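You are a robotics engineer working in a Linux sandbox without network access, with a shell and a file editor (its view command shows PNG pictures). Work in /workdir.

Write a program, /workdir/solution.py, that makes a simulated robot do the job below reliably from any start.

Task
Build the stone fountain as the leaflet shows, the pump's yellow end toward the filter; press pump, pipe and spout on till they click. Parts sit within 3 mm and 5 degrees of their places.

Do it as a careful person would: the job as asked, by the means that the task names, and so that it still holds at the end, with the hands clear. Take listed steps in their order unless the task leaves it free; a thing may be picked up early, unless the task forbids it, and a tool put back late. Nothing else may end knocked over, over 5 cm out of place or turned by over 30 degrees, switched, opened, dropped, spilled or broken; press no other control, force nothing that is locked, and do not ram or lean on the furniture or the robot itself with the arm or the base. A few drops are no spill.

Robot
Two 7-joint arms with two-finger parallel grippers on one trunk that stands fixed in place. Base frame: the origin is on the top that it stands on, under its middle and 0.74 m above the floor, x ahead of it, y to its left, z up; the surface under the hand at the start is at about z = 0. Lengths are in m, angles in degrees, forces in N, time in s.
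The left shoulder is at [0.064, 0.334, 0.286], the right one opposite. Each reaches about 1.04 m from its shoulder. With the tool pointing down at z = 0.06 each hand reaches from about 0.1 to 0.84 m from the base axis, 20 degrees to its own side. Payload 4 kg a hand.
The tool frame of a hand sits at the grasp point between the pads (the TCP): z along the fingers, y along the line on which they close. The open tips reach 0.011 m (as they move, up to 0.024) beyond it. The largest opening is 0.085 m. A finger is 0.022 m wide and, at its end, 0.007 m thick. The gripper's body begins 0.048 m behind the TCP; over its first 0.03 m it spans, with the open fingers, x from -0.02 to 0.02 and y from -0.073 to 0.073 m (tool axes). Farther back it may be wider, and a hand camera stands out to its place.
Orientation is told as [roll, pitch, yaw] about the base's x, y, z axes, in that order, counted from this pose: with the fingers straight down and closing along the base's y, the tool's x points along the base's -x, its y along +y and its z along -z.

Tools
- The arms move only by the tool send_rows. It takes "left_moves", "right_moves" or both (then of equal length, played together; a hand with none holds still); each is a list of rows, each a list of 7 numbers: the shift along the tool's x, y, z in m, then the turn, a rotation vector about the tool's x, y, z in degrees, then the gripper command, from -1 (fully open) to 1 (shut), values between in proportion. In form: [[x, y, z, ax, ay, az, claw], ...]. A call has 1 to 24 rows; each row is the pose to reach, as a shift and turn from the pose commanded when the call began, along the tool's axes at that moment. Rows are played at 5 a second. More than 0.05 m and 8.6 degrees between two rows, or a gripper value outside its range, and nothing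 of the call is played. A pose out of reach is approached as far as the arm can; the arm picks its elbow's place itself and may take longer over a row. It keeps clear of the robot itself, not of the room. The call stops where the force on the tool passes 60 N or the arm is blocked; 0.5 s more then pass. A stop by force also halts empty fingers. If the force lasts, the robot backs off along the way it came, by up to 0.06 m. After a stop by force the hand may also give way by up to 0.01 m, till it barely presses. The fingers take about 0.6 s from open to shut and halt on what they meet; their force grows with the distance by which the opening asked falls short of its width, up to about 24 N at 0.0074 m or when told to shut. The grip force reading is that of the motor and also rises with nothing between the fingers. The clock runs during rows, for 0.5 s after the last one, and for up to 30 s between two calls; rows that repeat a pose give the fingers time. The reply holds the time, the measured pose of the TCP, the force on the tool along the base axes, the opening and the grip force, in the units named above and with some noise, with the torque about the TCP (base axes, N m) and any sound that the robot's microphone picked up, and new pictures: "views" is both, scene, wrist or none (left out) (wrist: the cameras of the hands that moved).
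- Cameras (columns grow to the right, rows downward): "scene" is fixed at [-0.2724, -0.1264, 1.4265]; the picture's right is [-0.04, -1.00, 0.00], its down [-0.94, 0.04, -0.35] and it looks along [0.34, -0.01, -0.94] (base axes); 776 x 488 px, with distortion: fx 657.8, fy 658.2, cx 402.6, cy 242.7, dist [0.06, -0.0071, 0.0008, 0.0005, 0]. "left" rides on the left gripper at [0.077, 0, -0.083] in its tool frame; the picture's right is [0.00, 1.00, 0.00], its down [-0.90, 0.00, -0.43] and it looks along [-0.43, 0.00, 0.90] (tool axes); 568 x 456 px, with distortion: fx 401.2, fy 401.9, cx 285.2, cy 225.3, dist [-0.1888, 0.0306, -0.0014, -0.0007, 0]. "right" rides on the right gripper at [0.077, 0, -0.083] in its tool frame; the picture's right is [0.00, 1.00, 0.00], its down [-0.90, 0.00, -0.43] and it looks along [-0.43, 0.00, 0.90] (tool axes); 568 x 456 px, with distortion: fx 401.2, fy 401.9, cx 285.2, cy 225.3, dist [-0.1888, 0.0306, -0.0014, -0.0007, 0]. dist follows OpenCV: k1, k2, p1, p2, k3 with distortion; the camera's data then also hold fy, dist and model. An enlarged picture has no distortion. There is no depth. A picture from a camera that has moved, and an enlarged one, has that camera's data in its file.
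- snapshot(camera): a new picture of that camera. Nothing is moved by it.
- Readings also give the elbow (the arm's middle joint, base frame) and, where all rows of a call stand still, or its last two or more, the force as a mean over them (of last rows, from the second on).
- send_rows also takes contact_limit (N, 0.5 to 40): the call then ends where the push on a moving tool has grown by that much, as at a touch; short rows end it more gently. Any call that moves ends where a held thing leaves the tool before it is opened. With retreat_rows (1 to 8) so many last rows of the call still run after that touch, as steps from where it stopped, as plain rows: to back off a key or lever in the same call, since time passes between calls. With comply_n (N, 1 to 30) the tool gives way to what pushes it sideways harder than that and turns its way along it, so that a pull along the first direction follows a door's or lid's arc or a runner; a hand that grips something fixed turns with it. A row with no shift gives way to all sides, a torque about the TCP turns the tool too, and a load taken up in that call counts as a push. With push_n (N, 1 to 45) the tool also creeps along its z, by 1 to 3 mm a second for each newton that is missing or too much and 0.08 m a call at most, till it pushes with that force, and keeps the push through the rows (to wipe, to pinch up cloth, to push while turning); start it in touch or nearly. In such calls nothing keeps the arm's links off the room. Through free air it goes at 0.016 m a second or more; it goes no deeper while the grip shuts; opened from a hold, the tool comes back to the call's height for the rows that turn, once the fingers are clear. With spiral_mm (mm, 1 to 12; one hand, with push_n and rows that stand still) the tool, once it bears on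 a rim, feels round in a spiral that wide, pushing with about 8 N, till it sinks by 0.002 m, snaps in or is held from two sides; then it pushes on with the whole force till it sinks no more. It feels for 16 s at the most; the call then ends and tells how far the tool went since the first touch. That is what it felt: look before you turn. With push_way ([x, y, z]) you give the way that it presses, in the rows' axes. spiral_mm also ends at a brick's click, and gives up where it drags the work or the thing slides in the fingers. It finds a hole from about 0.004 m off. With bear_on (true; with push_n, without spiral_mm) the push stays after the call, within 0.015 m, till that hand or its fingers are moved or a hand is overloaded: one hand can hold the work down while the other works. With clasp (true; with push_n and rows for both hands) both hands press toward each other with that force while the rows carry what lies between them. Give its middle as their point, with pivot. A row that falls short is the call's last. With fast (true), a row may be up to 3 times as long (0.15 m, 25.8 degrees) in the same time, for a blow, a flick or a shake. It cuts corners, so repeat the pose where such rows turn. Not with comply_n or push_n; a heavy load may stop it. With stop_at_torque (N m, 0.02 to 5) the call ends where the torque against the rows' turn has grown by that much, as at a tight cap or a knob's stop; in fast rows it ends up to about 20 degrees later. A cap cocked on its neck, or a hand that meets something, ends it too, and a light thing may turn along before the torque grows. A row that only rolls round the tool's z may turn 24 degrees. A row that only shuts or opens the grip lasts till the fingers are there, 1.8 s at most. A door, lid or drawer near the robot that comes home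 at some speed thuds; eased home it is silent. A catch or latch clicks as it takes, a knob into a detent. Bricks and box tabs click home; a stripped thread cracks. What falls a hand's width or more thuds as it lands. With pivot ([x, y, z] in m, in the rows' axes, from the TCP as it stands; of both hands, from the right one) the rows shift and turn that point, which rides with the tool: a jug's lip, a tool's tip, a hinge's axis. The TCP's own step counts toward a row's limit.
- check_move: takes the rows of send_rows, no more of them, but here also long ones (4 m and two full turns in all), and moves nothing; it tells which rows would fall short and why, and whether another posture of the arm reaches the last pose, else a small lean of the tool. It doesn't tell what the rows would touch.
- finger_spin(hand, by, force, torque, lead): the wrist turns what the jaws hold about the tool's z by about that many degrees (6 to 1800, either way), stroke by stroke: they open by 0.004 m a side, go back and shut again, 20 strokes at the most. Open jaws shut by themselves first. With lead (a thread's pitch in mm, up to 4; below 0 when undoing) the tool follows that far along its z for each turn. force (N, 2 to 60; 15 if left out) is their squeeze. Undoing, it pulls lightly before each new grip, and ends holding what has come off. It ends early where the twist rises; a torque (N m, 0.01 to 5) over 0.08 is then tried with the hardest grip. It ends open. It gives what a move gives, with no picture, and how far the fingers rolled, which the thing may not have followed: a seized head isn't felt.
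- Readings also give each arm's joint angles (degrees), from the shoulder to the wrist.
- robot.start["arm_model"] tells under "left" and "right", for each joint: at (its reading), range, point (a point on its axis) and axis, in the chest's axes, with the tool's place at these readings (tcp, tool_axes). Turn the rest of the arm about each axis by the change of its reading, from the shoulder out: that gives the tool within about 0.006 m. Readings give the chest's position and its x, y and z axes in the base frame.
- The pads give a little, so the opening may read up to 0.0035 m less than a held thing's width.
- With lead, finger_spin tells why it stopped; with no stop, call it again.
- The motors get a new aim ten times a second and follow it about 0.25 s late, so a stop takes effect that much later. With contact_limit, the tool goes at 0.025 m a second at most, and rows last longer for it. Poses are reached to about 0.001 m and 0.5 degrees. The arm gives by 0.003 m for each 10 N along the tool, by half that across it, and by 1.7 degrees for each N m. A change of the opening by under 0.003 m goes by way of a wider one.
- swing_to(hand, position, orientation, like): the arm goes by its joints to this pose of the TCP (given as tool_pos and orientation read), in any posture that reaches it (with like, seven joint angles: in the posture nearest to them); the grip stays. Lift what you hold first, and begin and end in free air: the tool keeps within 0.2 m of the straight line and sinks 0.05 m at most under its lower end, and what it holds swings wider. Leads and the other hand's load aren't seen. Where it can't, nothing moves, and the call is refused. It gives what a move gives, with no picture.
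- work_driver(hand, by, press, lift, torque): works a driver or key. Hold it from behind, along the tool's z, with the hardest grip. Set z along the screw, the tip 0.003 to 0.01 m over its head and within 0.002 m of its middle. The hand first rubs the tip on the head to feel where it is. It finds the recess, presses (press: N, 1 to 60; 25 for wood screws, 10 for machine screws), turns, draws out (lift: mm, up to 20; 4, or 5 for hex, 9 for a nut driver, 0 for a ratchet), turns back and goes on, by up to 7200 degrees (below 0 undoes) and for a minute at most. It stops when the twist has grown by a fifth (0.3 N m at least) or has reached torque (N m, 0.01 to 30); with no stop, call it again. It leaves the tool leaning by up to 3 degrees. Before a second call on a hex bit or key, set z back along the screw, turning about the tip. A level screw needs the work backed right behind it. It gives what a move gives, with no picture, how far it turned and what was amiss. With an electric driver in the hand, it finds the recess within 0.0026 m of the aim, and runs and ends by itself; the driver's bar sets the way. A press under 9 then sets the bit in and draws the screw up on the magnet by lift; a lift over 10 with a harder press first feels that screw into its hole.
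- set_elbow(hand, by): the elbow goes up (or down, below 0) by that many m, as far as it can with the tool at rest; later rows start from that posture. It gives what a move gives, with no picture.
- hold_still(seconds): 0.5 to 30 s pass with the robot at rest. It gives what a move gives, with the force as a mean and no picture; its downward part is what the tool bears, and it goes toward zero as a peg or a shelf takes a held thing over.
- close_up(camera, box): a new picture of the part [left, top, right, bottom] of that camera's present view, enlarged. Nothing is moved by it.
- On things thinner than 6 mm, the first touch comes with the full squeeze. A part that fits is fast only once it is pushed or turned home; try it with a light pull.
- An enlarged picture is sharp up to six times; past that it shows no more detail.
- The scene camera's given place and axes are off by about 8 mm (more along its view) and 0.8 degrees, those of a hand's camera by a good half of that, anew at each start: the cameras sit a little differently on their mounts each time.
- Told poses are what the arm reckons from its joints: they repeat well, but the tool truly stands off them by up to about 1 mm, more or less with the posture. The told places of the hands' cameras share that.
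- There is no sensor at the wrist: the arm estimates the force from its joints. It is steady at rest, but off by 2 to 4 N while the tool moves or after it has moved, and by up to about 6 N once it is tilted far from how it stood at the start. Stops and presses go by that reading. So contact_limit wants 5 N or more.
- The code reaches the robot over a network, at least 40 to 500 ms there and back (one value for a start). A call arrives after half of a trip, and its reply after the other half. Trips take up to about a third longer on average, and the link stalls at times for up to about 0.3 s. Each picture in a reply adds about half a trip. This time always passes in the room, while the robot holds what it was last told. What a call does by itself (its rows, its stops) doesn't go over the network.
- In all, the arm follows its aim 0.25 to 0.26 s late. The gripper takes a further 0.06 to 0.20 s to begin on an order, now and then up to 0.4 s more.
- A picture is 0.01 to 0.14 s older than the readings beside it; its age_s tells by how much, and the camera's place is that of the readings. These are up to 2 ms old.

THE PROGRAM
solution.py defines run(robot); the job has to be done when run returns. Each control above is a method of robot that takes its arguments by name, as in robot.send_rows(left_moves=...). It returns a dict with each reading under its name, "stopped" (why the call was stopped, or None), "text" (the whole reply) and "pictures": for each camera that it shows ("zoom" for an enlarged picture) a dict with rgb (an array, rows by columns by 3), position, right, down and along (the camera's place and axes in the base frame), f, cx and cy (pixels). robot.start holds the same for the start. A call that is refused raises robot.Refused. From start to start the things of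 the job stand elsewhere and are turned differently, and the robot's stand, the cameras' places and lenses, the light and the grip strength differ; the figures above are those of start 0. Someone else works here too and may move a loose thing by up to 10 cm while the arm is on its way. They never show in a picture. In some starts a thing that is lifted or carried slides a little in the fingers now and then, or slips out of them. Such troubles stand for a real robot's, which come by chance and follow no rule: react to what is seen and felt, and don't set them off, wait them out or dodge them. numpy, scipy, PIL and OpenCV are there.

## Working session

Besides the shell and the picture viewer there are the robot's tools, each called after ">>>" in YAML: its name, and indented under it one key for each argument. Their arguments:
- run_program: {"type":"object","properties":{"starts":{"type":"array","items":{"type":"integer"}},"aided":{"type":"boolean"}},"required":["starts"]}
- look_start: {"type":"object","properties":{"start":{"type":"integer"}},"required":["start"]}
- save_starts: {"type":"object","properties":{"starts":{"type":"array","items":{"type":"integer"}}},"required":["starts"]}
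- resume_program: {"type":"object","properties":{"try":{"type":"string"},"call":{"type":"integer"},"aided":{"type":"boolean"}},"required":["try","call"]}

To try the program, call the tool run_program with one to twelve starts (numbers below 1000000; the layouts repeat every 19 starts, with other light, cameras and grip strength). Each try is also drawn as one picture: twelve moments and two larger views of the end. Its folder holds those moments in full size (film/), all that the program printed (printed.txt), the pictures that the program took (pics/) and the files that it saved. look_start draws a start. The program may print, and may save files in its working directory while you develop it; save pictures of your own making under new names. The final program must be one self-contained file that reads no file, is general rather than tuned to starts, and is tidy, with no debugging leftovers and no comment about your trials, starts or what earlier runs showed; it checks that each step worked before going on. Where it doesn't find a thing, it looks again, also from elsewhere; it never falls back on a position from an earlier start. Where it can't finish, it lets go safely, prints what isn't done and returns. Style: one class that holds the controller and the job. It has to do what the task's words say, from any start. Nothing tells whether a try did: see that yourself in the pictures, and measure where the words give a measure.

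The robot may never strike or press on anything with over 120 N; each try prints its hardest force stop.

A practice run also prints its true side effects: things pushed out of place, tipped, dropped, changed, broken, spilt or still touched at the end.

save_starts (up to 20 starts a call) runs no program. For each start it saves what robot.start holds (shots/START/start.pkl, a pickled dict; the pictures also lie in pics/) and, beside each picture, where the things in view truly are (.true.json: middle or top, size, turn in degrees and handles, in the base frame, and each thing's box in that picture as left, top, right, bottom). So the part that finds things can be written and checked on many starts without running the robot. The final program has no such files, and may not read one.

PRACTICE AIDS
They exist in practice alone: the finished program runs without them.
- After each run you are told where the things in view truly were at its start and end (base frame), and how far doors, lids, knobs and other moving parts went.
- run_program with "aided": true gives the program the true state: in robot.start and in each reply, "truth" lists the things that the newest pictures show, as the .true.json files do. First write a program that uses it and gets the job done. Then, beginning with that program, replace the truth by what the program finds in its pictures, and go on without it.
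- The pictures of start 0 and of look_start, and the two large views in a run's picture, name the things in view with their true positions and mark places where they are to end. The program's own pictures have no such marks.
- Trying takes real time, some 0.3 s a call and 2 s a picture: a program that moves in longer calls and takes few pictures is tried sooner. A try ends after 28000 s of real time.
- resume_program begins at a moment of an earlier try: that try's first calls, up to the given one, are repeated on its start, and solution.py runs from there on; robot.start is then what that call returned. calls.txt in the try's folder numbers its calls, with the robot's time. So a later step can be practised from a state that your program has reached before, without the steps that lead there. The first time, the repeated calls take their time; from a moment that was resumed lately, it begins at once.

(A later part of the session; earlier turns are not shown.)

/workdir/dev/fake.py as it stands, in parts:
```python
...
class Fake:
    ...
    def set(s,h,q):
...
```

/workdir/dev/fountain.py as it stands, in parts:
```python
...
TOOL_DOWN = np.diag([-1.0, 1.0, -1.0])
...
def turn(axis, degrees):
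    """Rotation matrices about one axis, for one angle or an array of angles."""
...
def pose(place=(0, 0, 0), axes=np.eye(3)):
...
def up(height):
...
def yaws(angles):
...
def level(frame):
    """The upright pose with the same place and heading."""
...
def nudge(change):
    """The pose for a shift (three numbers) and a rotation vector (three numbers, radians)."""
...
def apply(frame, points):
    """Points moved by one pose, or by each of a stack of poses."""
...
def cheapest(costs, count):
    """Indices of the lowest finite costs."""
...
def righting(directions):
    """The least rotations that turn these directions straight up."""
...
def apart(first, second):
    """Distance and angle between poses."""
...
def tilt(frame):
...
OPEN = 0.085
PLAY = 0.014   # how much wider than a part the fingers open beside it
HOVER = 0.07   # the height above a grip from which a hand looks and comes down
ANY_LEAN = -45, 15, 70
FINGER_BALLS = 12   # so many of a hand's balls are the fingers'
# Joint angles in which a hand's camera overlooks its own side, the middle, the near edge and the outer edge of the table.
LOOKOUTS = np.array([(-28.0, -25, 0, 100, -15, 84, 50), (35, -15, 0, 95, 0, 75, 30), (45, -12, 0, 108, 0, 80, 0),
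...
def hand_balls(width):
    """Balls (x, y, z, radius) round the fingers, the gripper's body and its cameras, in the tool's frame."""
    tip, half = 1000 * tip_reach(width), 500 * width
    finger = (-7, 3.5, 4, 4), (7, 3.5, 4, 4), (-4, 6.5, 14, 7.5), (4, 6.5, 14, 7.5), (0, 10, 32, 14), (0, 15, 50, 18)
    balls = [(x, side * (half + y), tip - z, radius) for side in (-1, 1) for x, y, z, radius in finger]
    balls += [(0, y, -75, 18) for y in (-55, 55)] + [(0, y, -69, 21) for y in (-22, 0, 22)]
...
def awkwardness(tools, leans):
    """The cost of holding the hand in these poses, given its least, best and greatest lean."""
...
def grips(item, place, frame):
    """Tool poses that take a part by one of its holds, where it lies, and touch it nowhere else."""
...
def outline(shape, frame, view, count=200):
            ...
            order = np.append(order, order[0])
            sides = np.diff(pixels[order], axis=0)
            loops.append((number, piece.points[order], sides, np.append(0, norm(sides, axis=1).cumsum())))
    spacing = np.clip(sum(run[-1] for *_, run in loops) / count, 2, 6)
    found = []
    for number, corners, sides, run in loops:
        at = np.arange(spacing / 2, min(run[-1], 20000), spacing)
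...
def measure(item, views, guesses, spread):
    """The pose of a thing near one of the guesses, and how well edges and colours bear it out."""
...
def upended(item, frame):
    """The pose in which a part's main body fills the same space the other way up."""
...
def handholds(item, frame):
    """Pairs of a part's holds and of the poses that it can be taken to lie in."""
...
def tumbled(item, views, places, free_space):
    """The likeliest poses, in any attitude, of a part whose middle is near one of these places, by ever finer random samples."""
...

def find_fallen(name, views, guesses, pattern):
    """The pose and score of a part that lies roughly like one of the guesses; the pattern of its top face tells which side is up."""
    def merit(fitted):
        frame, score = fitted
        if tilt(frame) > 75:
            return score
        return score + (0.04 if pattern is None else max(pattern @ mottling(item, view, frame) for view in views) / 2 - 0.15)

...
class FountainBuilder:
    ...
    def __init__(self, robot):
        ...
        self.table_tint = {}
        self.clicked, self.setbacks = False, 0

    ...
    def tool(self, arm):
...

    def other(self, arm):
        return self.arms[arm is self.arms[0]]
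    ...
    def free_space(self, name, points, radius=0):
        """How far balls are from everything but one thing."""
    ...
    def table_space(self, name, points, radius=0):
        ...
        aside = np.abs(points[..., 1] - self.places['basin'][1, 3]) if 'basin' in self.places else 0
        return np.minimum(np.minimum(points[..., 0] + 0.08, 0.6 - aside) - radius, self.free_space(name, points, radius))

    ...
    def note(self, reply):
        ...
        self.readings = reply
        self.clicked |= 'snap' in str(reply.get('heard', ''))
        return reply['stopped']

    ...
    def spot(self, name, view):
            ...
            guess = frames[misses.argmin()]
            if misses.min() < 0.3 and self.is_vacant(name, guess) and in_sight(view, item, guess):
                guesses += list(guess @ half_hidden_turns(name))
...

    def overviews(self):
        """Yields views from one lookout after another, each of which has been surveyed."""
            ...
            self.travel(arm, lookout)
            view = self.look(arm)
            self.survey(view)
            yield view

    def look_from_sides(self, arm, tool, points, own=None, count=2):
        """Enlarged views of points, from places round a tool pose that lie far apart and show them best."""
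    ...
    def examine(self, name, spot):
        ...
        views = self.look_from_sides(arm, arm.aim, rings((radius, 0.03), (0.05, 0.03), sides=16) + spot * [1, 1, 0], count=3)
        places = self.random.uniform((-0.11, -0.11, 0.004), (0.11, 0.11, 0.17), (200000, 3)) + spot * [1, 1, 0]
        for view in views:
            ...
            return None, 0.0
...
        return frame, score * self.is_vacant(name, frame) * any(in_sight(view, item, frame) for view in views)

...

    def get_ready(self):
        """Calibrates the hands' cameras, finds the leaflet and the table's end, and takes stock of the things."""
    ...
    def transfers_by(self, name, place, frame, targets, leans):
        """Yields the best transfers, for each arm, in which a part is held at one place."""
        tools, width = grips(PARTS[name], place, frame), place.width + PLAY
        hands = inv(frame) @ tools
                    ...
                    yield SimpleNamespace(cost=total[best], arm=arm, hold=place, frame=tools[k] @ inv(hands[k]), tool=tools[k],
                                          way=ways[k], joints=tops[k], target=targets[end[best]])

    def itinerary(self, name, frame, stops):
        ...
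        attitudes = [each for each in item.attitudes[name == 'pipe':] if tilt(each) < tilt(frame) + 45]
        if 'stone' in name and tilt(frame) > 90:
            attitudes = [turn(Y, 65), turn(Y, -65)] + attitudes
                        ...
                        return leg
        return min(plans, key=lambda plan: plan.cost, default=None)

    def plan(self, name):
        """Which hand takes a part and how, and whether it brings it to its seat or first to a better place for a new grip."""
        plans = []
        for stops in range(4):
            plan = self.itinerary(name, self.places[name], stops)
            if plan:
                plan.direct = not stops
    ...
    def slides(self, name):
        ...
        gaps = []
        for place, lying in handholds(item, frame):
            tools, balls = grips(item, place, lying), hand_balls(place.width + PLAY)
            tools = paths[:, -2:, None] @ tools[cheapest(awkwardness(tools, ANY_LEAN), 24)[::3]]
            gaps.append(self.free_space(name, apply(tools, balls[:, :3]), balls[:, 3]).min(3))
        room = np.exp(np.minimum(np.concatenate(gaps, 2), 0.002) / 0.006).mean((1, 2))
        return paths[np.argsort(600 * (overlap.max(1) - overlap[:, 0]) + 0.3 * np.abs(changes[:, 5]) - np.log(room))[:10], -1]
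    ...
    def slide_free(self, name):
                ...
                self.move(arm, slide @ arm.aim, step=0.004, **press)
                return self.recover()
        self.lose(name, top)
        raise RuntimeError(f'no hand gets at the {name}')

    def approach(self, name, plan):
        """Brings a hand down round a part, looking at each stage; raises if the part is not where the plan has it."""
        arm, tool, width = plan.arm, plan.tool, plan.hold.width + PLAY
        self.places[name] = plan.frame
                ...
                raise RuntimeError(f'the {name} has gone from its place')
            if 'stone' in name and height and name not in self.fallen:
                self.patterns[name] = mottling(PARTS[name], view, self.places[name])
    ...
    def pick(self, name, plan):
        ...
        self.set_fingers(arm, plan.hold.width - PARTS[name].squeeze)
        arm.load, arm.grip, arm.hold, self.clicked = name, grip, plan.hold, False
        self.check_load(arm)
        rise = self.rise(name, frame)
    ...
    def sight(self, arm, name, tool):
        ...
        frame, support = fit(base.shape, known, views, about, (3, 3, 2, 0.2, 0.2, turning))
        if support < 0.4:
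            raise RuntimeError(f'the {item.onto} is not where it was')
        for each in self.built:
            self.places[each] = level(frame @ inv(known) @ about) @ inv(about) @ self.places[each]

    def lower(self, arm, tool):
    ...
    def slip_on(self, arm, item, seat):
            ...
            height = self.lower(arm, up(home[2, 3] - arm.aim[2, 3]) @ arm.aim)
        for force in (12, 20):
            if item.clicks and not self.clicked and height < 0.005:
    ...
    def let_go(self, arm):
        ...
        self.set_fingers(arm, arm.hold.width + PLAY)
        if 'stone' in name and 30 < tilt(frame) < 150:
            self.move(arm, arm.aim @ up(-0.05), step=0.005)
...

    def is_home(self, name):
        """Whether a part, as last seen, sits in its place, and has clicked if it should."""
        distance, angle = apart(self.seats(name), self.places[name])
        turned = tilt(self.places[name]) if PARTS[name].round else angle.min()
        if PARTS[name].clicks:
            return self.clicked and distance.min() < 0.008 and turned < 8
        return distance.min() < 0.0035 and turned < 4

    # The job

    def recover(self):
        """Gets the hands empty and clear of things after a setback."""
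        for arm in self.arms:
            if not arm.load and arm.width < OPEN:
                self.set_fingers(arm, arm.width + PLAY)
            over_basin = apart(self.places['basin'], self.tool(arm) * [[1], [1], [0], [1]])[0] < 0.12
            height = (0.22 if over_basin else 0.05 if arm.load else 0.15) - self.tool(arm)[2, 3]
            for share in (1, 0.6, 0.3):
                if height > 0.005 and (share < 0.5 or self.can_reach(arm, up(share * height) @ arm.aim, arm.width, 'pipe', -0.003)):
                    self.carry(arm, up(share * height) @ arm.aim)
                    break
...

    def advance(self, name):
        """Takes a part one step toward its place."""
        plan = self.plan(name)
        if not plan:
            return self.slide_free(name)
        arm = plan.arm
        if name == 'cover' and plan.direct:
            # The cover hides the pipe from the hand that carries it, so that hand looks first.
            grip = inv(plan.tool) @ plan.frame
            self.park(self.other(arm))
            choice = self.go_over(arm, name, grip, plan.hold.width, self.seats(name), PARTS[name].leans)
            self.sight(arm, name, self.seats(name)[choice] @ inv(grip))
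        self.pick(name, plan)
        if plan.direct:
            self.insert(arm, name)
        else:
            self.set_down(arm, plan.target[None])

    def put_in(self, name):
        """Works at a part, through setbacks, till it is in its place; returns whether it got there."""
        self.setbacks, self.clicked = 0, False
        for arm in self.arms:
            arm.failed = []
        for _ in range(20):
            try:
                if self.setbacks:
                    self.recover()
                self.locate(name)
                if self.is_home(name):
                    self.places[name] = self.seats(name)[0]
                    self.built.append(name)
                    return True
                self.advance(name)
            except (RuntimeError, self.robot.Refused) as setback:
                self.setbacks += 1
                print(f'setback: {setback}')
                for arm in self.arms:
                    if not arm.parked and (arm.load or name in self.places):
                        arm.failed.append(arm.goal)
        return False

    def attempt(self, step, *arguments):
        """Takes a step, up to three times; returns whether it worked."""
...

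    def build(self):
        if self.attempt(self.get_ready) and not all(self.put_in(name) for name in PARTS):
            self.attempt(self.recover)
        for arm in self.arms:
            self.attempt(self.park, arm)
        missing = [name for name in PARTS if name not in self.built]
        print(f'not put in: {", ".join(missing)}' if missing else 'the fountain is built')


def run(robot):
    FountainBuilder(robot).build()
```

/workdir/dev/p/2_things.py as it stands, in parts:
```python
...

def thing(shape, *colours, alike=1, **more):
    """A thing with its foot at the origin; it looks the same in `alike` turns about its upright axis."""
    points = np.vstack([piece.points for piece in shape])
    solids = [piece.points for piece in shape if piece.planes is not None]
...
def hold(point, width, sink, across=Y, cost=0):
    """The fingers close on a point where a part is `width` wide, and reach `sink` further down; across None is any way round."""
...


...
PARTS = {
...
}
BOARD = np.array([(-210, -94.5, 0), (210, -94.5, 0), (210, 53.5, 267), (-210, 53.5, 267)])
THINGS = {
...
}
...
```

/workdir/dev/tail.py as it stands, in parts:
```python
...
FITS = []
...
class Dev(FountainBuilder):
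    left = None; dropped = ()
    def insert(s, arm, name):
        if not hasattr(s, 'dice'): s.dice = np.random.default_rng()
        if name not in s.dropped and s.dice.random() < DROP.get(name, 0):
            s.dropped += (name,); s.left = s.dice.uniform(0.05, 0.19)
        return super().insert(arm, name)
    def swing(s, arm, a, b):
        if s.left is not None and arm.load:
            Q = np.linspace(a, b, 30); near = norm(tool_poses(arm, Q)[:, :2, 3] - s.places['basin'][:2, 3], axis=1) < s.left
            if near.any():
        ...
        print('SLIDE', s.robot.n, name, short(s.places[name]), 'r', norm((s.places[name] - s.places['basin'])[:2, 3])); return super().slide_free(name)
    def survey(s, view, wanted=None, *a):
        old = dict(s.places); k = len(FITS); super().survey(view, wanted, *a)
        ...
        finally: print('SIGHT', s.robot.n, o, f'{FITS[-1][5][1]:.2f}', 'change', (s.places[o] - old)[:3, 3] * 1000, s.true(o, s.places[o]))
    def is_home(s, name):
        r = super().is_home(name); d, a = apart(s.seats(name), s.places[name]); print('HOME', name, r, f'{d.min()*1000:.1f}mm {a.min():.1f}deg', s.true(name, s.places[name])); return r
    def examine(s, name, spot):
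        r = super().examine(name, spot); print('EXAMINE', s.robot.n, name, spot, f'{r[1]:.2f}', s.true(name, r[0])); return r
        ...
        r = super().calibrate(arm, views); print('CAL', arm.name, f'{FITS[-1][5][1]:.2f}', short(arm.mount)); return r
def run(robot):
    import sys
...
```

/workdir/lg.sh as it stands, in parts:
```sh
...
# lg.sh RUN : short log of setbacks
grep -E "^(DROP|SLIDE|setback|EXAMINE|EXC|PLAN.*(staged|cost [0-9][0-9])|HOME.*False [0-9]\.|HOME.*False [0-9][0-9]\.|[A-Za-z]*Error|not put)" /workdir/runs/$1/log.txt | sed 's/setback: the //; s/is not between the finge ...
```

View /workdir/pics/a.png

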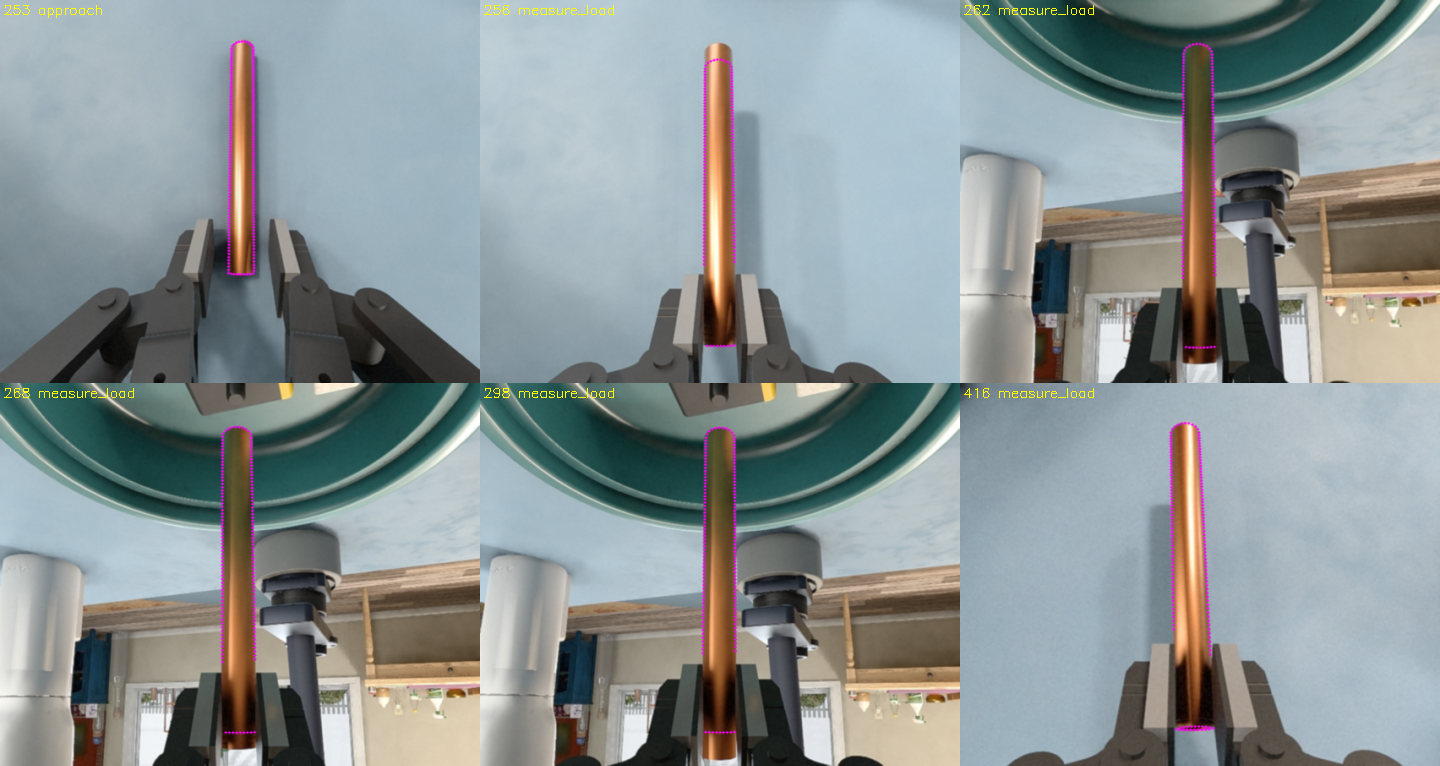

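```bash
cd /workdir && python3 - <<'E'
import sys; sys.path.insert(0,'/workdir')
from sub import sub, cut
sub(4,'''            sides = np.diff(pixels[order], axis=0)
            loops.append((number, piece.points[order], sides, np.append(0, norm(sides, axis=1).cumsum())))
''','''            sides = np.diff(pixels[order], axis=0)
            # Very long sides get fewer points, or they would drown out the ends.
            sides[norm(np.diff(piece.points[order], axis=0), axis=1) > 0.1] *= 0.25
            loops.append((number, piece.points[order], sides, np.append(0, norm(sides, axis=1).cumsum())))
''')
# holds with their own play
sub(2,'''    return SimpleNamespace(point=np.divide(point, 1000), width=width / 1000, sink=sink / 1000, across=across, cost=cost)
''','''    return SimpleNamespace(point=np.divide(point, 1000), width=width / 1000, gape=width / 1000 + PLAY, sink=sink / 1000,
                           across=across, cost=cost)


def nip(place):
    """The same hold with the very tips of fingers that barely open, for where there is little room."""
    return SimpleNamespace(**{**vars(place), 'gape': place.width + 0.006, 'sink': 0.0021})
''')
sub(2,'''

def thing(shape''','''
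PLAY = 0.014   # how much wider than a part the fingers open beside it


def thing(shape''')
sub(3,"PLAY = 0.014   # how much wider than a part the fingers open beside it\n","")
sub(8,"grips(PARTS[name], place, frame), place.width + PLAY","grips(PARTS[name], place, frame), place.gape")
sub(8,"plan.arm, plan.tool, plan.hold.width + PLAY","plan.arm, plan.tool, plan.hold.gape")
sub(8,'''        for place, lying in handholds(item, frame):
            tools, balls = grips(item, place, lying), hand_balls(place.width + PLAY)
''','''        for place, lying in handholds(item, frame):
            tools, balls = grips(item, nip(place), lying), hand_balls(nip(place).gape)
''')
sub(8,"room = np.exp(np.minimum(np.concatenate(gaps, 2), 0.002) / 0.006).mean((1, 2))","room = np.exp(np.minimum(np.concatenate(gaps, 2), 0.005) / 0.005).mean((1, 2))")
sub(8,"tools[cheapest(awkwardness(tools, ANY_LEAN), 24)[::3]]","tools[cheapest(awkwardness(tools, ANY_LEAN), 34)[::3]]")
sub(8,'''        plans = []
        for stops in range(4):
            plan = self.itinerary(name, self.places[name], stops)
''','''        plans, frame = [], self.grounded(name)
        for stops in range(4):
            plan = self.itinerary(name, frame, stops)
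''')
sub(8,'''                break
        return min(plans, key=lambda plan: plan.cost, default=None)

    def slides(''','''                break
        for place, lying in [] if plans else handholds(PARTS[name], frame):
            plans += self.transfers_by(name, nip(place), lying, self.rests(name, lying[:3, :3]), ANY_LEAN)
        return min(plans, key=lambda plan: plan.cost, default=None)

    def grounded(self, name):
        """A part's pose, raised by as much as it was seen sunk into what it lies on."""
        lifts = np.linspace(0, 0.004, 9)
        points = apply(self.places[name], PARTS[name].hull) + lifts[:, None, None] * Z
        sunk = norm(np.minimum(np.minimum(self.free_space(name, points), points[..., 2]), 0), axis=1)
        return up(lifts[(sunk + 0.7 * lifts).argmin()]) @ self.places[name]

    def slides(''')
sub(8,"joints=tops[k], target=targets[end[best]])","joints=tops[k], target=targets[end[best]], direct=False)")
sub(8,'''        for each in self.built:
            self.places[each] = level(frame @ inv(known) @ about) @ inv(about) @ self.places[each]
''','''        self.shift_fountain(level(frame @ inv(known) @ about) @ inv(about))
''')
sub(8,'''        if support < 0.4:
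            raise RuntimeError(f'the {item.onto} is not where it was')''','''        if support < 0.4:
            self.basin_in_doubt = True
            raise RuntimeError(f'the {item.onto} is not where it was')''')
sub(6,"self.clicked, self.setbacks = False, 0","self.clicked, self.basin_in_doubt, self.setbacks = False, False, 0")
sub(7,'''    def get_ready(self):''','''    def shift_fountain(self, change):
        """Notes that the basin, with what is built into it, stands shifted and turned on the table."""
        for name in self.built:
            self.places[name] = up(-change[2, 3]) @ change @ self.places[name]

    def find_basin(self):
        """Looks for the basin anew."""
        for view in self.overviews():
            view.hiding = [each for each in view.hiding if all(each[0] is not THINGS[name].shape for name in self.built)]
            frame, score = self.spot('basin', view)
            if score > 0.4:
                known, self.basin_in_doubt = self.places['basin'], False
                axes = known[:3, :3] if 'cover' in self.built else level(frame)[:3, :3]
                return self.shift_fountain(pose(frame[:3, 3], axes) @ inv(known))
        raise RuntimeError('the basin is not to be seen')

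    def get_ready(self):''')
sub(7,"            if misses.min() < 0.3 and self.is_vacant(name, guess) and in_sight","            if misses.min() < 0.3 and (name in self.built or self.is_vacant(name, guess)) and in_sight")
sub(8,'''                    self.recover()
                self.locate(name)''','''                    self.recover()
                if self.basin_in_doubt:
                    self.find_basin()
                self.locate(name)''')
sub(6,"np.minimum(points[..., 0] + 0.08, 0.6 - aside)","np.minimum(points[..., 0] + 0.055, 0.57 - aside)")
# leaflet refit
sub(7,'''    def overviews(self):''','''    def follow_leaflet(self, views):
        """Brings the place of the leaflet up to date, if it has been pushed."""
        known, shape = self.places['leaflet'], THINGS['leaflet'].shape
        frame, support = fit(shape, known, views, known, (10, 15, 0.1, 0.01, 0.01, 4))
        if support > max(0.55, fit(shape, known, views, known, (1, 1, 0.1, 0.01, 0.01, 0.3))[1] + 0.15):
            self.places['leaflet'] = frame
            for view in views:
                view.hiding = [(each, frame if each is shape else place) for each, place in view.hiding]

    def overviews(self):''')
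sub(7,'''            view = self.look(arm)
            self.survey(view)
            yield view
''','''            view = self.look(arm)
            self.follow_leaflet([view])
            self.survey(view)
            yield view
''')
sub(7,'''        places = self.random.uniform((-0.11''','''        self.follow_leaflet(views)
        places = self.random.uniform((-0.11''')
sub(7,'''        frame, score = find_fallen(name, views, tumbled(item, views, places, partial(self.table_space, name)), self.patterns.get(name))
''','''        space = partial(self.table_space, name)
        frame, score = find_fallen(name, views, tumbled(item, views, places, space), self.patterns.get(name), space)
''')
sub(5,"def find_fallen(name, views, guesses, pattern):","def find_fallen(name, views, guesses, pattern, free_space):")
sub(5,'''        frame, score = fitted
        if tilt(frame) > 75:''','''        frame, score = fitted
        corners = apply(frame, item.hull)
        score += 20 * min(free_space(corners).min() + 0.002, corners[:, 2].min() + 0.002, 0)
        if tilt(frame) > 75:''')
E
./mk.sh dev/tail.py; python3 dev/t_exam.py 029_start23 490 555;  python3 dev/t_exam.py 029_start20 85 125 160 301 333 395; (python3 dev/t_fall.py 8 red black &  python3 dev/t_fall.py 8 green white; wait)
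```

```text
1650 dev/fountain.py
490 black stone 0.0 (array([0.55, 0.  , 0.03]), 53) ([0.55, 0.003, 0.026], 52) 2s
555 black stone 0.77 (array([0.55, 0.  , 0.03]), 52) ([0.55, 0.003, 0.026], 52) 2s
85 filter 0.88 (array([ 0.35, -0.04,  0.02]), 89) ([0.345, -0.04, 0.024], 90) 4s
125 filter 0.87 (array([ 0.34, -0.04,  0.02]), 87) ([0.345, -0.04, 0.024], 90) 4s
160 filter 0.85 (array([ 0.34, -0.04,  0.02]), 87) ([0.345, -0.04, 0.024], 90) 4s
301 filter 0.8 (array([ 0.34, -0.04,  0.03]), 42) ([0.345, -0.04, 0.024], 90) 4s
333 filter 0.79 (array([ 0.34, -0.04,  0.02]), 77) ([0.345, -0.04, 0.024], 90) 4s
395 filter 0.85 (array([ 0.34, -0.04,  0.02]), 88) ([0.345, -0.04, 0.024], 90) 4s
red stone in 180:(0s) 180:(0s) 180:(0s) 0:(0s) 0:(0s) 180:(0s) 0:(0s) 180:(0s)
red stone by 0:l8@-6w52>0(0s) 180:(0s) 0:(0s) 180:(0s) 0:(0s) 180:r28@15sw52>180(2s) 180:r26@15sw52>180(4s) 180:(0s)
red stone table 0:r6@36w52(0s) 180:(0s) 180:r16@-41w52>65(1s) 0:r7@29w52(0s) 180:l17@-41w52>65(1s) 0:l5@29w52(0s) 180:r15@-41w52>65(1s) 180:r18@-41w52>65(1s)
black stone in 180:(0s) 180:(0s) 180:(0s) 0:l9@-27w57>0(0s) 0:r8@43w57>0(2s) 180:(0s) 180:l7@43w57>180(1s) 180:r8@36w57>180(2s)
green stone in 180:r33@29w68>180(5s) 180:r31@29w68>180(4s) 0:l12@43w47(0s) 180:l19@15w68>180(2s) 0:l18@22sw68(0s) 0:r8@36w47>0(2s) 0:l15@22w68>0(2s) 180:l35@22w68>180(7s)
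black stone by 180:r26@-34w57>65(3s) 180:(0s) 0:(0s) 180:(0s) 0:(0s) 0:(0s) 180:l9@29w57>180(2s) 0:(0s)
black stone table 0:r6@36w57(0s) 180:(0s) 180:l15@-41w57>65(1s) 0:r7@36w57(0s) 180:l16@-41w57>65(1s) 0:l4@36w57(0s) 180:l15@-41w57>65(1s) 180:r16@-41w57>65(0s)
green stone by 0:r15@36w68(0s) 180:r30@22w68>180(4s) 0:l7@22w47(0s) 0:r11@36sw47(0s) 180:r9@43sw47>180(2s) 180:r29@15sw47>180(2s) 180:l24@-20w47>180(6s) 180:r33@29sw68>180(2s)
green stone table 0:r9@50w47(0s) 180:l30@22w68>180(3s) 180:l15@-41w47>65(1s) 0:r7@15w47(0s) 180:l17@64w47>65(1s) 0:l4@22w47(0s) 180:l18@64w47>65(1s) 180:r21@15w47>180(9s)
white stone in 0:l8@8w40(0s) 180:(0s) 180:r22@22w40>180(4s) 0:r10@43w40>0(1s) 0:l15@22sw52(0s) 0:l12@8w52>0(1s) 0:l18@36w52(2s) 180:(0s)
white stone by 0:r13@36w52(0s) 180:(0s) 0:l7@22w40(0s) 0:l9@8w40(0s) 180:r25@8w40>180(6s) 180:r31@15w40>180(16s) 180:r25@22w40>180(9s) 180:(0s)
white stone table 0:r7@36w40(0s) 180:l33@22w52>180(6s) 0:l13@22w52(0s) 0:r7@22w40(0s) 180:l17@64w40>65(1s) 0:l4@22w40(0s) 180:l19@64w40>65(1s) 180:r22@15w40>180(10s)
```

```bash
cd /workdir && python3 - <<'E'
import sys; sys.path.insert(0,'/workdir')
from sub import sub, cut
sub(5,'''-frame[2, 0]))])[0]
    return frame, score
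''','''-frame[2, 0]))])[0]
    # It likelier rests on a face than leans on something.
    tops = [top for top in np.array(item.attitudes)[:, 2] @ frame[:3, :3].T if top[2] > 0.5]
    flat = [measure(item, views, [pose(apply(frame, item.middle), righting(top) @ frame[:3, :3]) @ pose(-item.middle)], (3, 3, 4, 0.3, 0.3, 8))
            for top in tops]
    return max([each for each in flat if merit(each) > merit((frame, score)) - 0.04], key=merit, default=(frame, score))
''')
sub(2,"lying=[(Y, 75), (Y, 180)]","lying=[(Y, 72), (Y, 180)]")
E
./mk.sh dev/tail.py; cat > dev/t_slide.py <<'E'
import sys; sys.path.insert(0,'/workdir/dev')
from t_fall import *
for n in sys.argv[2:]:
    n=next(k for k in PARTS if k.startswith(n))
    for zone in ('in','by'):
        o=[]
        for s in range(int(sys.argv[1])):
            b=setup(s%9,n); f=fallen(b,n,zone,np.random.default_rng(s))
            if f is None: continue
            b.places[n]=f; b.fallen.add(n); moves=[]
            b.park=b.travel=b.recover=lambda *a:0
            def mv(arm,t,**k): moves.append(t); arm.aim=t
            b.move=mv; r='X'
            for k in range(6):
                if b.plan(n): r=str(k); break
                f=b.places[n]
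                try: b.slide_free(n)
                except RuntimeError: r='H'; break
                M=pose(apply(f,PARTS[n].middle)); c=inv(M)@moves[-1]@inv(moves[-2])@M
                b.places[n]=M@nudge(0.8*np.append(c[:3,3],0.7*Rotation.from_matrix(c[:3,:3]).as_rotvec()))@inv(M)@f
            o.append(r)
        print(n,zone,*o,flush=True)
E
(python3 dev/t_slide.py 8 red black white & (python3 dev/t_exam.py 029_start20 301 333; python3 dev/t_exam.py 029_start24 464 595 194; python3 dev/t_slide.py 8 pipe pump); wait)
```

```text
1654 dev/fountain.py
301 filter 0.91 (array([ 0.34, -0.04,  0.02]), 90) ([0.345, -0.04, 0.024], 90) 8s
333 filter 0.78 (array([ 0.34, -0.04,  0.03]), 89) ([0.345, -0.04, 0.024], 90) 7s
194 pipe 0.77 (array([0.25, 0.01, 0.02]), 89) ([0.254, 0.005, 0.02], 90) 3s
464 cover 0.87 (array([0.4 , 0.13, 0.04]), 20) ([0.398, 0.126, 0.043], 21) 6s
595 red stone 0.83 (array([ 0.24, -0.07,  0.07]), 0) ([0.239, -0.068, 0.067], 0) 6s
pipe in 0 0 0 0 0 0 0 0
pipe by 0 0 0 0 0 0 0 0
pump in 1 0 0 1 0 0 0 0
red stone in 1 1 2 X 3 3 3 1
pump by 1 0 0 0 0 0 0 0
red stone by 0 1 1 1 1 0 0 2
black stone in 1 1 1 0 0 1 0 0
black stone by 0 1 1 1 1 2 0 1
white stone in 0 1 0 0 0 0 0 1
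white stone by 0 1 0 0 0 0 0 1
```

```bash
cd /workdir && python3 - <<'E'
import sys; sys.path.insert(0,'/workdir')
from sub import sub, cut
sub(3,"FINGER_BALLS = 12 ","FINGER_BALLS = 16 ")
sub(3,'''    finger = (-7, 3.5, 4, 4), (7, 3.5, 4, 4), (-4, 6.5, 14, 7.5), (4, 6.5, 14, 7.5), (0, 10, 32, 14), (0, 15, 50, 18)
''','''    finger = [(side * x, y, z, radius) for side in (-1, 1) for x, y, z, radius in ((7, 3.5, 4, 4), (7, 4, 13, 4.5), (4, 7, 24, 8.5))]
    finger += [(0, 11, 37, 14), (0, 15, 52, 18)]
''')
sub(6,"self.clicked, self.basin_in_doubt, self.setbacks = False, False, 0","self.clicked, self.basin_in_doubt, self.setbacks = set(), False, 0")
sub(6,"""        self.clicked |= 'snap' in str(reply.get('heard', ''))
""","""        if 'snap' in str(reply.get('heard', '')):
            self.clicked.update(self.missing()[:1])
""")
sub(6,'''    def other(self, arm):''','''    def missing(self):
        return [name for name in PARTS if name not in self.built]

    def other(self, arm):''')
sub(8,"        arm.load, arm.grip, arm.hold, self.clicked = name, grip, plan.hold, False\n","        arm.load, arm.grip, arm.hold = name, grip, plan.hold\n        self.clicked.discard(name)\n")
cut(8,"        for force in (12, 20):","    def insert(",'''        if height > 0.004:
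            self.measure_load(arm)
            height = (self.tool(arm) @ arm.grip - seat)[2, 3]
        for force in (12, 20):
            if item.clicks and arm.load not in self.clicked and height < 0.005:
                self.carry(arm, up(-0.008) @ arm.aim, contact_limit=force)
        return arm.load in self.clicked if item.clicks else height < min(0.005 + 0.01 * self.setbacks, item.entry / 2)

''')
cut(8,"    def is_home(","    # The job",'''    def is_home(self, name):
        """Whether a part, as last seen, sits in its place, and has clicked if it should."""
        item, frame, seats = PARTS[name], self.places[name], self.seats(name)
        offset = (frame - seats[0])[:3, 3]
        if item.clicks:
            return name in self.clicked and norm(offset) < 0.008 and apart(seats, frame)[1].min() < 12
        return norm(offset[:2]) < 0.003 and abs(offset[2]) < 0.004 and tilt(frame) < 4 and apart(seats, level(frame))[1].min() < 3.3

    def inspect(self, names):
        """Sees whether these built parts still sit as they should; the first that does not is struck off, with those after it."""
        views = self.look_down(self.places['basin'][:3, 3], 0.07, self.places[names[-1]][2, 3])
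        for name in names if views else ():
            item, seat = PARTS[name], self.seats(name)[0]
            (_, stayed), (frame, moved) = (fit(item.shape, seat, views, seat, (1.5, 1.5, 1, 0.1, 0.1, angle)) for angle in (0.7, 15))
            if stayed < 0.3 or (moved > stayed + 0.05 and apart(frame, seat)[1] > 4):
                del self.built[self.built.index(name):]
                self.lose(name, seat)
                raise RuntimeError(f'the {name} has been knocked out of place')

''')
cut(8,"    def advance(","    def attempt(",'''    def advance(self, name):
        """Takes a part one step toward its place."""
        plan = self.plan(name)
        if not plan:
            return self.slide_free(name)
        arm = plan.arm
        if name in ('cover', 'spout') and plan.direct:
            self.inspect(['filter'] if name == 'cover' else STONES)
        if name == 'cover' and plan.direct:
            # The cover hides the pipe from the hand that carries it, so that hand looks first.
            grip = inv(plan.tool) @ plan.frame
            self.park(self.other(arm))
            choice = self.go_over(arm, name, grip, plan.hold.width, self.seats(name), PARTS[name].leans)
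            self.sight(arm, name, self.seats(name)[choice] @ inv(grip))
        self.pick(name, plan)
        if plan.direct:
            self.insert(arm, name)
        else:
            self.set_down(arm, plan.target[None])

    def take_off(self, name):
        """Lifts a stone off the pipe and lays it on the table."""
        plans = self.transfers(name, self.grounded(name), self.rests(name, np.eye(3)), ANY_LEAN)
        if not plans:
            raise RuntimeError(f'the {name} cannot be taken off')
        self.pick(name, plans[0])
        self.set_down(plans[0].arm, plans[0].target[None])

    def work_on(self, name):
        """Does the next thing that is needed for a part to be in its place."""
        if self.setbacks:
            self.recover()
        if self.basin_in_doubt:
            self.find_basin()
        self.locate(name)
        on_top = [each for each in STONES if each in self.missing()[1:] and each in self.places
                  and self.rise(each, self.places[each]) > 0.04]
        if self.is_home(name):
            self.places[name], self.setbacks = self.seats(name)[0], 0
            self.built.append(name)
            for arm in self.arms:
                arm.failed = []
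        elif on_top:
            self.take_off(on_top[-1])
        else:
            self.advance(name)

    def assemble(self):
        """Works on the first part that is missing, through setbacks, till all are in or one has had too many tries."""
        tries = dict.fromkeys(PARTS, 0)
        while self.missing() and max(tries.values()) < 30:
            name = self.missing()[0]
            tries[name] += 1
            try:
                self.work_on(name)
            except (RuntimeError, self.robot.Refused) as setback:
                self.setbacks += 1
                print(f'setback: {setback}')
                for arm in self.arms:
                    if not arm.parked:
                        arm.failed.append(arm.goal)

''')
cut(8,"    def build(","def run(",'''    def build(self):
        if self.attempt(self.get_ready):
            self.assemble()
            self.attempt(self.recover)
        for arm in self.arms:
            self.attempt(self.park, arm)
        print(f'not put in: {", ".join(self.missing())}' if self.missing() else 'the fountain is built')


''')
cut(7,"    def examine(","        self.follow_leaflet(views)\n        places",'''    def look_down(self, spot, radius, height):
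        """Views from three sides of what lies round a spot, up to a height; none if no hand gets above it."""
        shifts = [np.zeros(3), *rings((0.08, 0), sides=4)]
        tools = [pose((*spot[:2], z), turn(Z, yaw) @ TOOL_DOWN @ turn(Y, 25)) @ pose(-0.08 * X)
                 for yaw, z in product(range(0, 360, 20), (height + 0.21, height + 0.27))]
        tools, toll = np.array([pose(shift) @ tool for shift in shifts for tool in tools]), 40 * norm(shifts, axis=1).repeat(len(tools))
        options = [(arm, *self.stances(arm, tools, 0, OPEN)) for arm in self.arms]
        arm, costs, tops = min(options, key=lambda option: (option[1] + toll).min() + option[0].parked)
        if np.isinf(costs.min()):
            return []
        self.park(self.other(arm))
        self.travel(arm, tops[(costs + toll).argmin()])
        return self.look_from_sides(arm, arm.aim, rings((radius, 0.03), (0.05, height), sides=16) + spot * [1, 1, 0], count=3)

    def examine(self, name, spot):
        """Looks down on a spot for a part that may lie there in any way; returns its pose and score."""
        item = PARTS[name]
        views = self.look_down(spot, 0.08 + norm(item.hull - item.middle, axis=1).max(), 0.03)
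        if not views:
            return None, 0.0
''')
sub(2,"BOARD = np.array(","STONES = [name for name in PARTS if 'stone' in name]\nBOARD = np.array(")
sub(8,"if 'stone' in name and tilt(frame) > 90:","if name in STONES and tilt(frame) > 90:")
sub(8,"if 'stone' in name and height","if name in STONES and height")
sub(8,"if 'stone' in name and 30","if name in STONES and 30")
s=open('dev/tail.py').read()
s=s.replace("""        if not hasattr(s, 'dice'): s.dice = np.random.default_rng()
""","""        if not hasattr(s, 'dice'): s.dice = np.random.default_rng()
        if name == 'pipe' and DROP.pop('flip', 0):
            s.recover(); s.locate('pipe'); s.places['pipe'] = upended(PARTS['pipe'], s.places['pipe']); PARTS['pipe'].reversible = False
            raise RuntimeError('flip test')
        if DROP.pop('askew ' + name, 0):
            seat = PARTS[name].seat; PARTS[name].seat = seat @ yaws([7])[0]; super().insert(arm, name); PARTS[name].seat = seat; s.places[name] = s.seats(name)[0]; return
""")
s=s.replace("""    def survey(s, view,""","""    def inspect(s, names):
        k = len(FITS)
        try: super().inspect(names)
        finally: print('INSPECT', s.robot.n, [(f[0][:3], round(f[5][1], 2), round(apart(f[5][0], f[1])[1], 1)) for f in FITS[k:]])
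    def survey(s, view,""").replace("round(f[5][1], 2), round(apart(f[5][0], f[1])[1], 1))","round(float(f[5][1]), 2), round(float(apart(f[5][0], f[1])[1]), 1))")
open('dev/tail.py','w').write(s)
E
sed -i 's/(DROP|SLIDE/(DROP|INSPECT|SLIDE/' lg.sh; ./mkd.sh '{"flip":1,"askew green stone":1}'
```

```text
1699 dev/fountain.py
```

>>> run_program:
  starts: [25,26]
  aided: true

```text
start 25: the program ran to its end; ended at 1185 s after 630 calls; force stops 0; side effects: none; picture: runs/030_start25/film.png
truly, at the start (base frame, m): fountain basin middle [0.373, -0.106, 0.032], turned -102.0 degrees; filter block middle [0.199, 0.248, 0.016], turned 106.0 degrees; basin cover middle [0.562, 0.281, 0.01], turned -102.0 degrees; large black stone middle [0.405, -0.506, 0.012], turned -117.0 degrees; red stone middle [0.189, -0.328, 0.011], turned -121.0 degrees; green stone middle [0.294, -0.415, 0.01], turned -175.0 degrees; small white stone middle [0.457, -0.317, 0.009], turned -81.0 degrees; cordless pump middle [0.231, 0.186, 0.021], turned -107.0 degrees; copper pipe middle [0.393, 0.129, 0.071], turned 70.0 degrees; copper spout middle [0.165, -0.068, 0.012], turned -108.0 degrees; leaflet middle [0.621, -0.14, 0.133], turned -90.0 degrees; peg stand middle [0.393, 0.129, 0.015], turned 70.0 degrees
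truly, at the end (base frame, m): fountain basin middle [0.373, -0.106, 0.032], turned -102.0 degrees; filter block middle [0.364, -0.146, 0.03], turned -102.0 degrees; basin cover middle [0.562, 0.281, 0.01], turned -102.0 degrees; large black stone middle [0.405, -0.506, 0.012], turned -117.0 degrees; red stone middle [0.189, -0.328, 0.011], turned -121.0 degrees; green stone middle [0.294, -0.415, 0.01], turned -175.0 degrees; small white stone middle [0.457, -0.317, 0.009], turned -81.0 degrees; cordless pump middle [0.373, -0.106, 0.035], turned -101.0 degrees; copper pipe middle [0.232, 0.245, 0.059], turned 86.0 degrees; copper spout middle [0.165, -0.068, 0.012], turned -108.0 degrees
built; 2; cpu 461; pipe fell; setback: flip test; fingers are not round the pipe; fingers are not round the pipe; pipe has gone from its place; pipe slid in the fingers; not put in: pipe, cover, black stone, red stone, green stone, white stone, spout

start 26: the program ran to its end; ended at 1100 s after 637 calls; force stops 0; side effects: none; picture: runs/030_start26/film.png
truly, at the start (base frame, m): fountain basin middle [0.379, -0.08, 0.032], turned -91.0 degrees; filter block middle [0.138, 0.206, 0.016], turned 77.0 degrees; basin cover middle [0.496, 0.278, 0.01], turned -18.0 degrees; large black stone middle [0.368, -0.335, 0.012], turned -115.0 degrees; red stone middle [0.176, -0.272, 0.011], turned -45.0 degrees; green stone middle [0.203, -0.437, 0.01], turned -111.0 degrees; small white stone middle [0.466, -0.252, 0.009], turned 162.0 degrees; cordless pump middle [0.217, 0.049, 0.021], turned -142.0 degrees; copper pipe middle [0.299, 0.109, 0.071], turned 95.0 degrees; copper spout middle [0.452, -0.354, 0.012], turned 147.0 degrees; peg stand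 middle [0.299, 0.109, 0.015], turned 95.0 degrees; leaflet middle [0.615, -0.141, 0.133], turned -92.0 degrees
truly, at the end (base frame, m): fountain basin middle [0.379, -0.08, 0.032], turned -91.0 degrees; filter block middle [0.379, -0.122, 0.03], turned -91.0 degrees; basin cover middle [0.496, 0.278, 0.01], turned -18.0 degrees; large black stone middle [0.368, -0.335, 0.012], turned -115.0 degrees; red stone middle [0.176, -0.272, 0.011], turned -45.0 degrees; green stone middle [0.203, -0.437, 0.01], turned -111.0 degrees; small white stone middle [0.466, -0.252, 0.009], turned 162.0 degrees; cordless pump middle [0.379, -0.08, 0.035], turned -91.0 degrees; copper pipe middle [0.255, 0.326, 0.059], turned 100.0 degrees; copper spout middle [0.452, -0.354, 0.012], turned 147.0 degrees
built; 2; cpu 423; setback: flip test; not put in: pipe, cover, black stone, red stone, green stone, white stone, spout
```

```bash
cd /workdir; grep -E "^(PLAN|setback|SLIDE|EXAM)" runs/030_start26/log.txt | cut -c1-90 | head -12;  grep -E "^(PLAN|setback|SLIDE|EXAM|HOME)" runs/030_start25/log.txt | cut -c1-120 | sed -n 7,32p; grep "^LOAD.*pipe" runs/030_start25/log.txt | sed 's/.*err//' | cut -c1-60 | head -24 | paste - -
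```

```text
PLAN pump left cost 4.1 lean 8 direct w36 [ 53.  21.   0. 127. -15.  33. 102.] 0.7s
PLAN filter right cost 4.6 lean 22 direct w36 [ 57.  40. -40. 107.  63.  32. -63.] 0.7s
PLAN pipe right cost 1.1 lean 15 direct w12 [  67.   40.    0.   70.    9.   82. -147.] 6.
setback: flip test
PLAN pipe right cost 2.8 lean 22 staged w12 [ 22.  35.  44. 117. -20.  22. -32.] 9.2s
PLAN pipe right cost 1.3 lean 22 staged w12 [74. 51. -0. 69. -3. 38.  7.] 11.5s
PLAN pipe right cost 1.2 lean 22 staged w12 [72. 44. -0. 84.  3. 30. -6.] 11.5s
PLAN pipe right cost 1.3 lean 22 staged w12 [74. 44. -0. 86.  0. 29. -0.] 13.6s
PLAN pipe right cost 1.5 lean 22 staged w12 [ 71.  40.  -0.  94. -18.  27.  38.] 13.5s
PLAN pipe right cost 1.2 lean 22 staged w12 [ 63.  43.  -0.  86. -27.  40.  71.] 13.1s
PLAN pipe right cost 1.3 lean 22 staged w12 [ 61.  51.  -0.  69. -25.  61. 100.] 13.1s
PLAN pipe right cost 1.2 lean 22 staged w12 [ 64.  43.  -0.  88. -29.  48.  96.] 13.7s
HOME pipe False 237.4mm 2.8deg err [-0.49 -0.06  0.5 ] yaw 5.6 tilt 0.0/0 foot 0.012
PLAN pipe right cost 0.8 lean 15 direct w12 [  61.   45.    0.   59.   13.   83. -123.] 6.6s
setback: the pipe is not between the fingers
EXAMINE 99 pipe [0.39 0.13 0.16] 0.82 err [-0.5   0.12 -1.46] yaw 4.1 tilt 0.1/0 foot 0.012
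HOME pipe False 237.8mm 3.7deg err [-0.5   0.12 -1.46] yaw 4.1 tilt 0.1/0 foot 0.012
PLAN pipe right cost 0.7 lean 8 direct w12 [ 55.  34.  -0.  79.   3.  59. -20.] 6.4s
setback: flip test
HOME pipe False 314.8mm 179.7deg err [-1.49  0.44 -1.1 ] yaw -4.9 tilt 179.7/0 foot 0.0
PLAN pipe right cost 2.2 lean 22 staged w12 [ 58.  41.  -0.  91. -27.  54. 113.] 12.3s
HOME pipe False 370.0mm 179.9deg err [-0.4   0.87 -0.91] yaw -4.2 tilt 179.9/0 foot 0.0
PLAN pipe right cost 1.1 lean 22 staged w12 [ 65.  39.  -0.  95. -32.  39.  86.] 13.5s
HOME pipe False 359.6mm 179.8deg err [-0.45  0.53 -0.89] yaw -3.9 tilt 179.8/0 foot 0.0
PLAN pipe right cost 1.4 lean 29 staged w12 [ 56.  43.  -0.  92. -42.  41.  97.] 14.2s
HOME pipe False 398.6mm 180.0deg err [-0.49  0.78 -1.12] yaw -1.6 tilt 180.0/0 foot 0.0
PLAN pipe right cost 1.3 lean 22 staged w12 [ 64.  44.  -0.  84. -27.  42.  73.] 13.9s
HOME pipe False 409.9mm 179.9deg err [-1.05  0.35 -0.64] yaw -0.1 tilt 179.9/0 foot 0.0
PLAN pipe right cost 1.5 lean 29 staged w12 [ 59.  61.   0.  51. -29.  78. 113.] 14.1s
HOME pipe False 448.5mm 178.7deg err [-2.67  1.9   9.8 ] yaw -0.5 tilt 178.6/0 foot 0.0
PLAN pipe right cost 0.6 lean 22 staged w12 [ 61.  60.  -0.  47. -23.  72.  91.] 14.5s
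HOME pipe False 416.4mm 178.7deg err [-1.74  1.9   5.32] yaw -5.5 tilt 178.7/0 foot 0.0
PLAN pipe right cost 1.3 lean 29 staged w12 [ 62.  43.  -0.  89. -38.  30.  72.] 14.2s
HOME pipe False 447.6mm 179.9deg err [-0.67  0.93 -1.15] yaw 2.8 tilt 179.9/0 foot 0.0
PLAN pipe right cost 1.4 lean 29 staged w12 [ 60.  57.  -0.  59. -32.  63.  96.] 14.8s
HOME pipe False 420.4mm 179.9deg err [-0.69  0.24 -1.1 ] yaw 2.7 tilt 179.9/0 foot 0.0
PLAN pipe right cost 1.2 lean 22 staged w12 [ 61.  52.  -0.  67. -25.  53.  77.] 14.1s
HOME pipe False 429.0mm 179.7deg err [-1.11  0.53 -0.14] yaw 4.3 tilt 179.7/0 foot 0.0
 [-2.7  -0.92 -6.18] yaw -3.4 tilt 1.0/0 foot 0.042	 [-1.93 -2.11 -6.71] yaw -3.4 tilt 1.0/0 foot 0.039
 [-0.83  0.68 -0.05] yaw -5.9 tilt 179.8/0 foot 0.03	 [-0.54  1.2   2.15] yaw -4.1 tilt 179.9/0 foot 0.03
 [-0.57  0.9   0.91] yaw -4.5 tilt 179.9/0 foot 0.03	 [-0.79  0.81  0.96] yaw -4.5 tilt 179.8/0 foot 0.031
 [-0.17  0.42 -0.68] yaw -0.9 tilt 179.8/0 foot 0.031	 [-0.49  0.93 -0.97] yaw -1.2 tilt 179.8/0 foot 0.032
 [-0.54  0.8   0.92] yaw 0.4 tilt 179.8/0 foot 0.03	 [-0.33  1.04  0.44] yaw 0.4 tilt 179.8/0 foot 0.031
 [ 0.86 -1.9  28.41] yaw 5.0 tilt 177.8/3 foot 0.003	 [ 0.62 -1.67 28.92] yaw 5.5 tilt 179.7/5 foot 0.003
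 [-1.38  0.87  7.38] yaw -6.1 tilt 179.4/0 foot 0.03	 [-0.94  1.25  6.39] yaw -6.4 tilt 178.9/2 foot 0.024
 [-0.04 -0.06 -1.08] yaw 3.9 tilt 179.6/0 foot 0.03	 [-1.05 -0.13 -0.94] yaw 3.9 tilt 178.6/1 foot 0.033
 [-0.71  1.   -0.96] yaw 0.1 tilt 179.9/0 foot 0.029	 [-1.3   0.71 -0.98] yaw -0.1 tilt 179.8/0 foot 0.032
 [-0.88  0.85  0.64] yaw 0.2 tilt 180.0/0 foot 0.03	 [-1.46  1.42 23.79] yaw 3.6 tilt 178.0/0 foot 0.0
 [-0.67  0.89  1.16] yaw 2.0 tilt 179.8/0 foot 0.03	 [-0.11  0.71  1.44] yaw 1.8 tilt 179.6/0 foot 0.031
 [-0.42  0.24  0.7 ] yaw 5.9 tilt 179.9/0 foot 0.03	 [-1.32  0.6   1.2 ] yaw 5.6 tilt 179.8/0 foot 0.032
```

```bash
cd /workdir && grep "^LOAD.*pipe" runs/030_start25/log.txt | sed -n '1,2p;11,14p;20p' | cut -c1-150; python3 show.py 030_start25 $(grep "^LOAD.*pipe" runs/030_start25/log.txt | sed -n '1,2p;11p;13,14p;20p' | cut -d' ' -f2)
```

```text
LOAD 108 pipe [0.79 0.83 0.83] change [ 2.12 -0.08 -7.11] [-0.28  0.8   0.23] err [-2.7  -0.92 -6.18] yaw -3.4 tilt 1.0/0 foot 0.042
LOAD 110 pipe [0.84 0.84 0.84] change [ 0.07  0.04 -0.12] [ 0.03 -0.02  0.13] err [-1.93 -2.11 -6.71] yaw -3.4 tilt 1.0/0 foot 0.039
LOAD 199 pipe [0.43 0.45 0.46] change [-1.94 -4.19 -1.73] [-2.19  0.76 -2.47] err [ 0.86 -1.9  28.41] yaw 5.0 tilt 177.8/3 foot 0.003
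LOAD 201 pipe [0.44 0.41 0.37] change [-0.49 -0.05 -0.78] [-0.2   0.27 -0.14] err [ 0.62 -1.67 28.92] yaw 5.5 tilt 179.7/5 foot 0.003
LOAD 217 pipe [0.86 0.88 0.65] change [-3.03  0.05  1.47] [0.05 2.01 0.39] err [-1.38  0.87  7.38] yaw -6.1 tilt 179.4/0 foot 0.03
LOAD 220 pipe [0.86 0.87 0.87] change [ 0.02 -0.04  1.02] [-0.01 -0.08  0.01] err [-0.94  1.25  6.39] yaw -6.4 tilt 178.9/2 foot 0.024
LOAD 274 pipe [0.54 0.59 0.53] change [-2.01  0.28  7.46] [0.5  2.09 0.34] err [-1.46  1.42 23.79] yaw 3.6 tilt 178.0/0 foot 0.0
```

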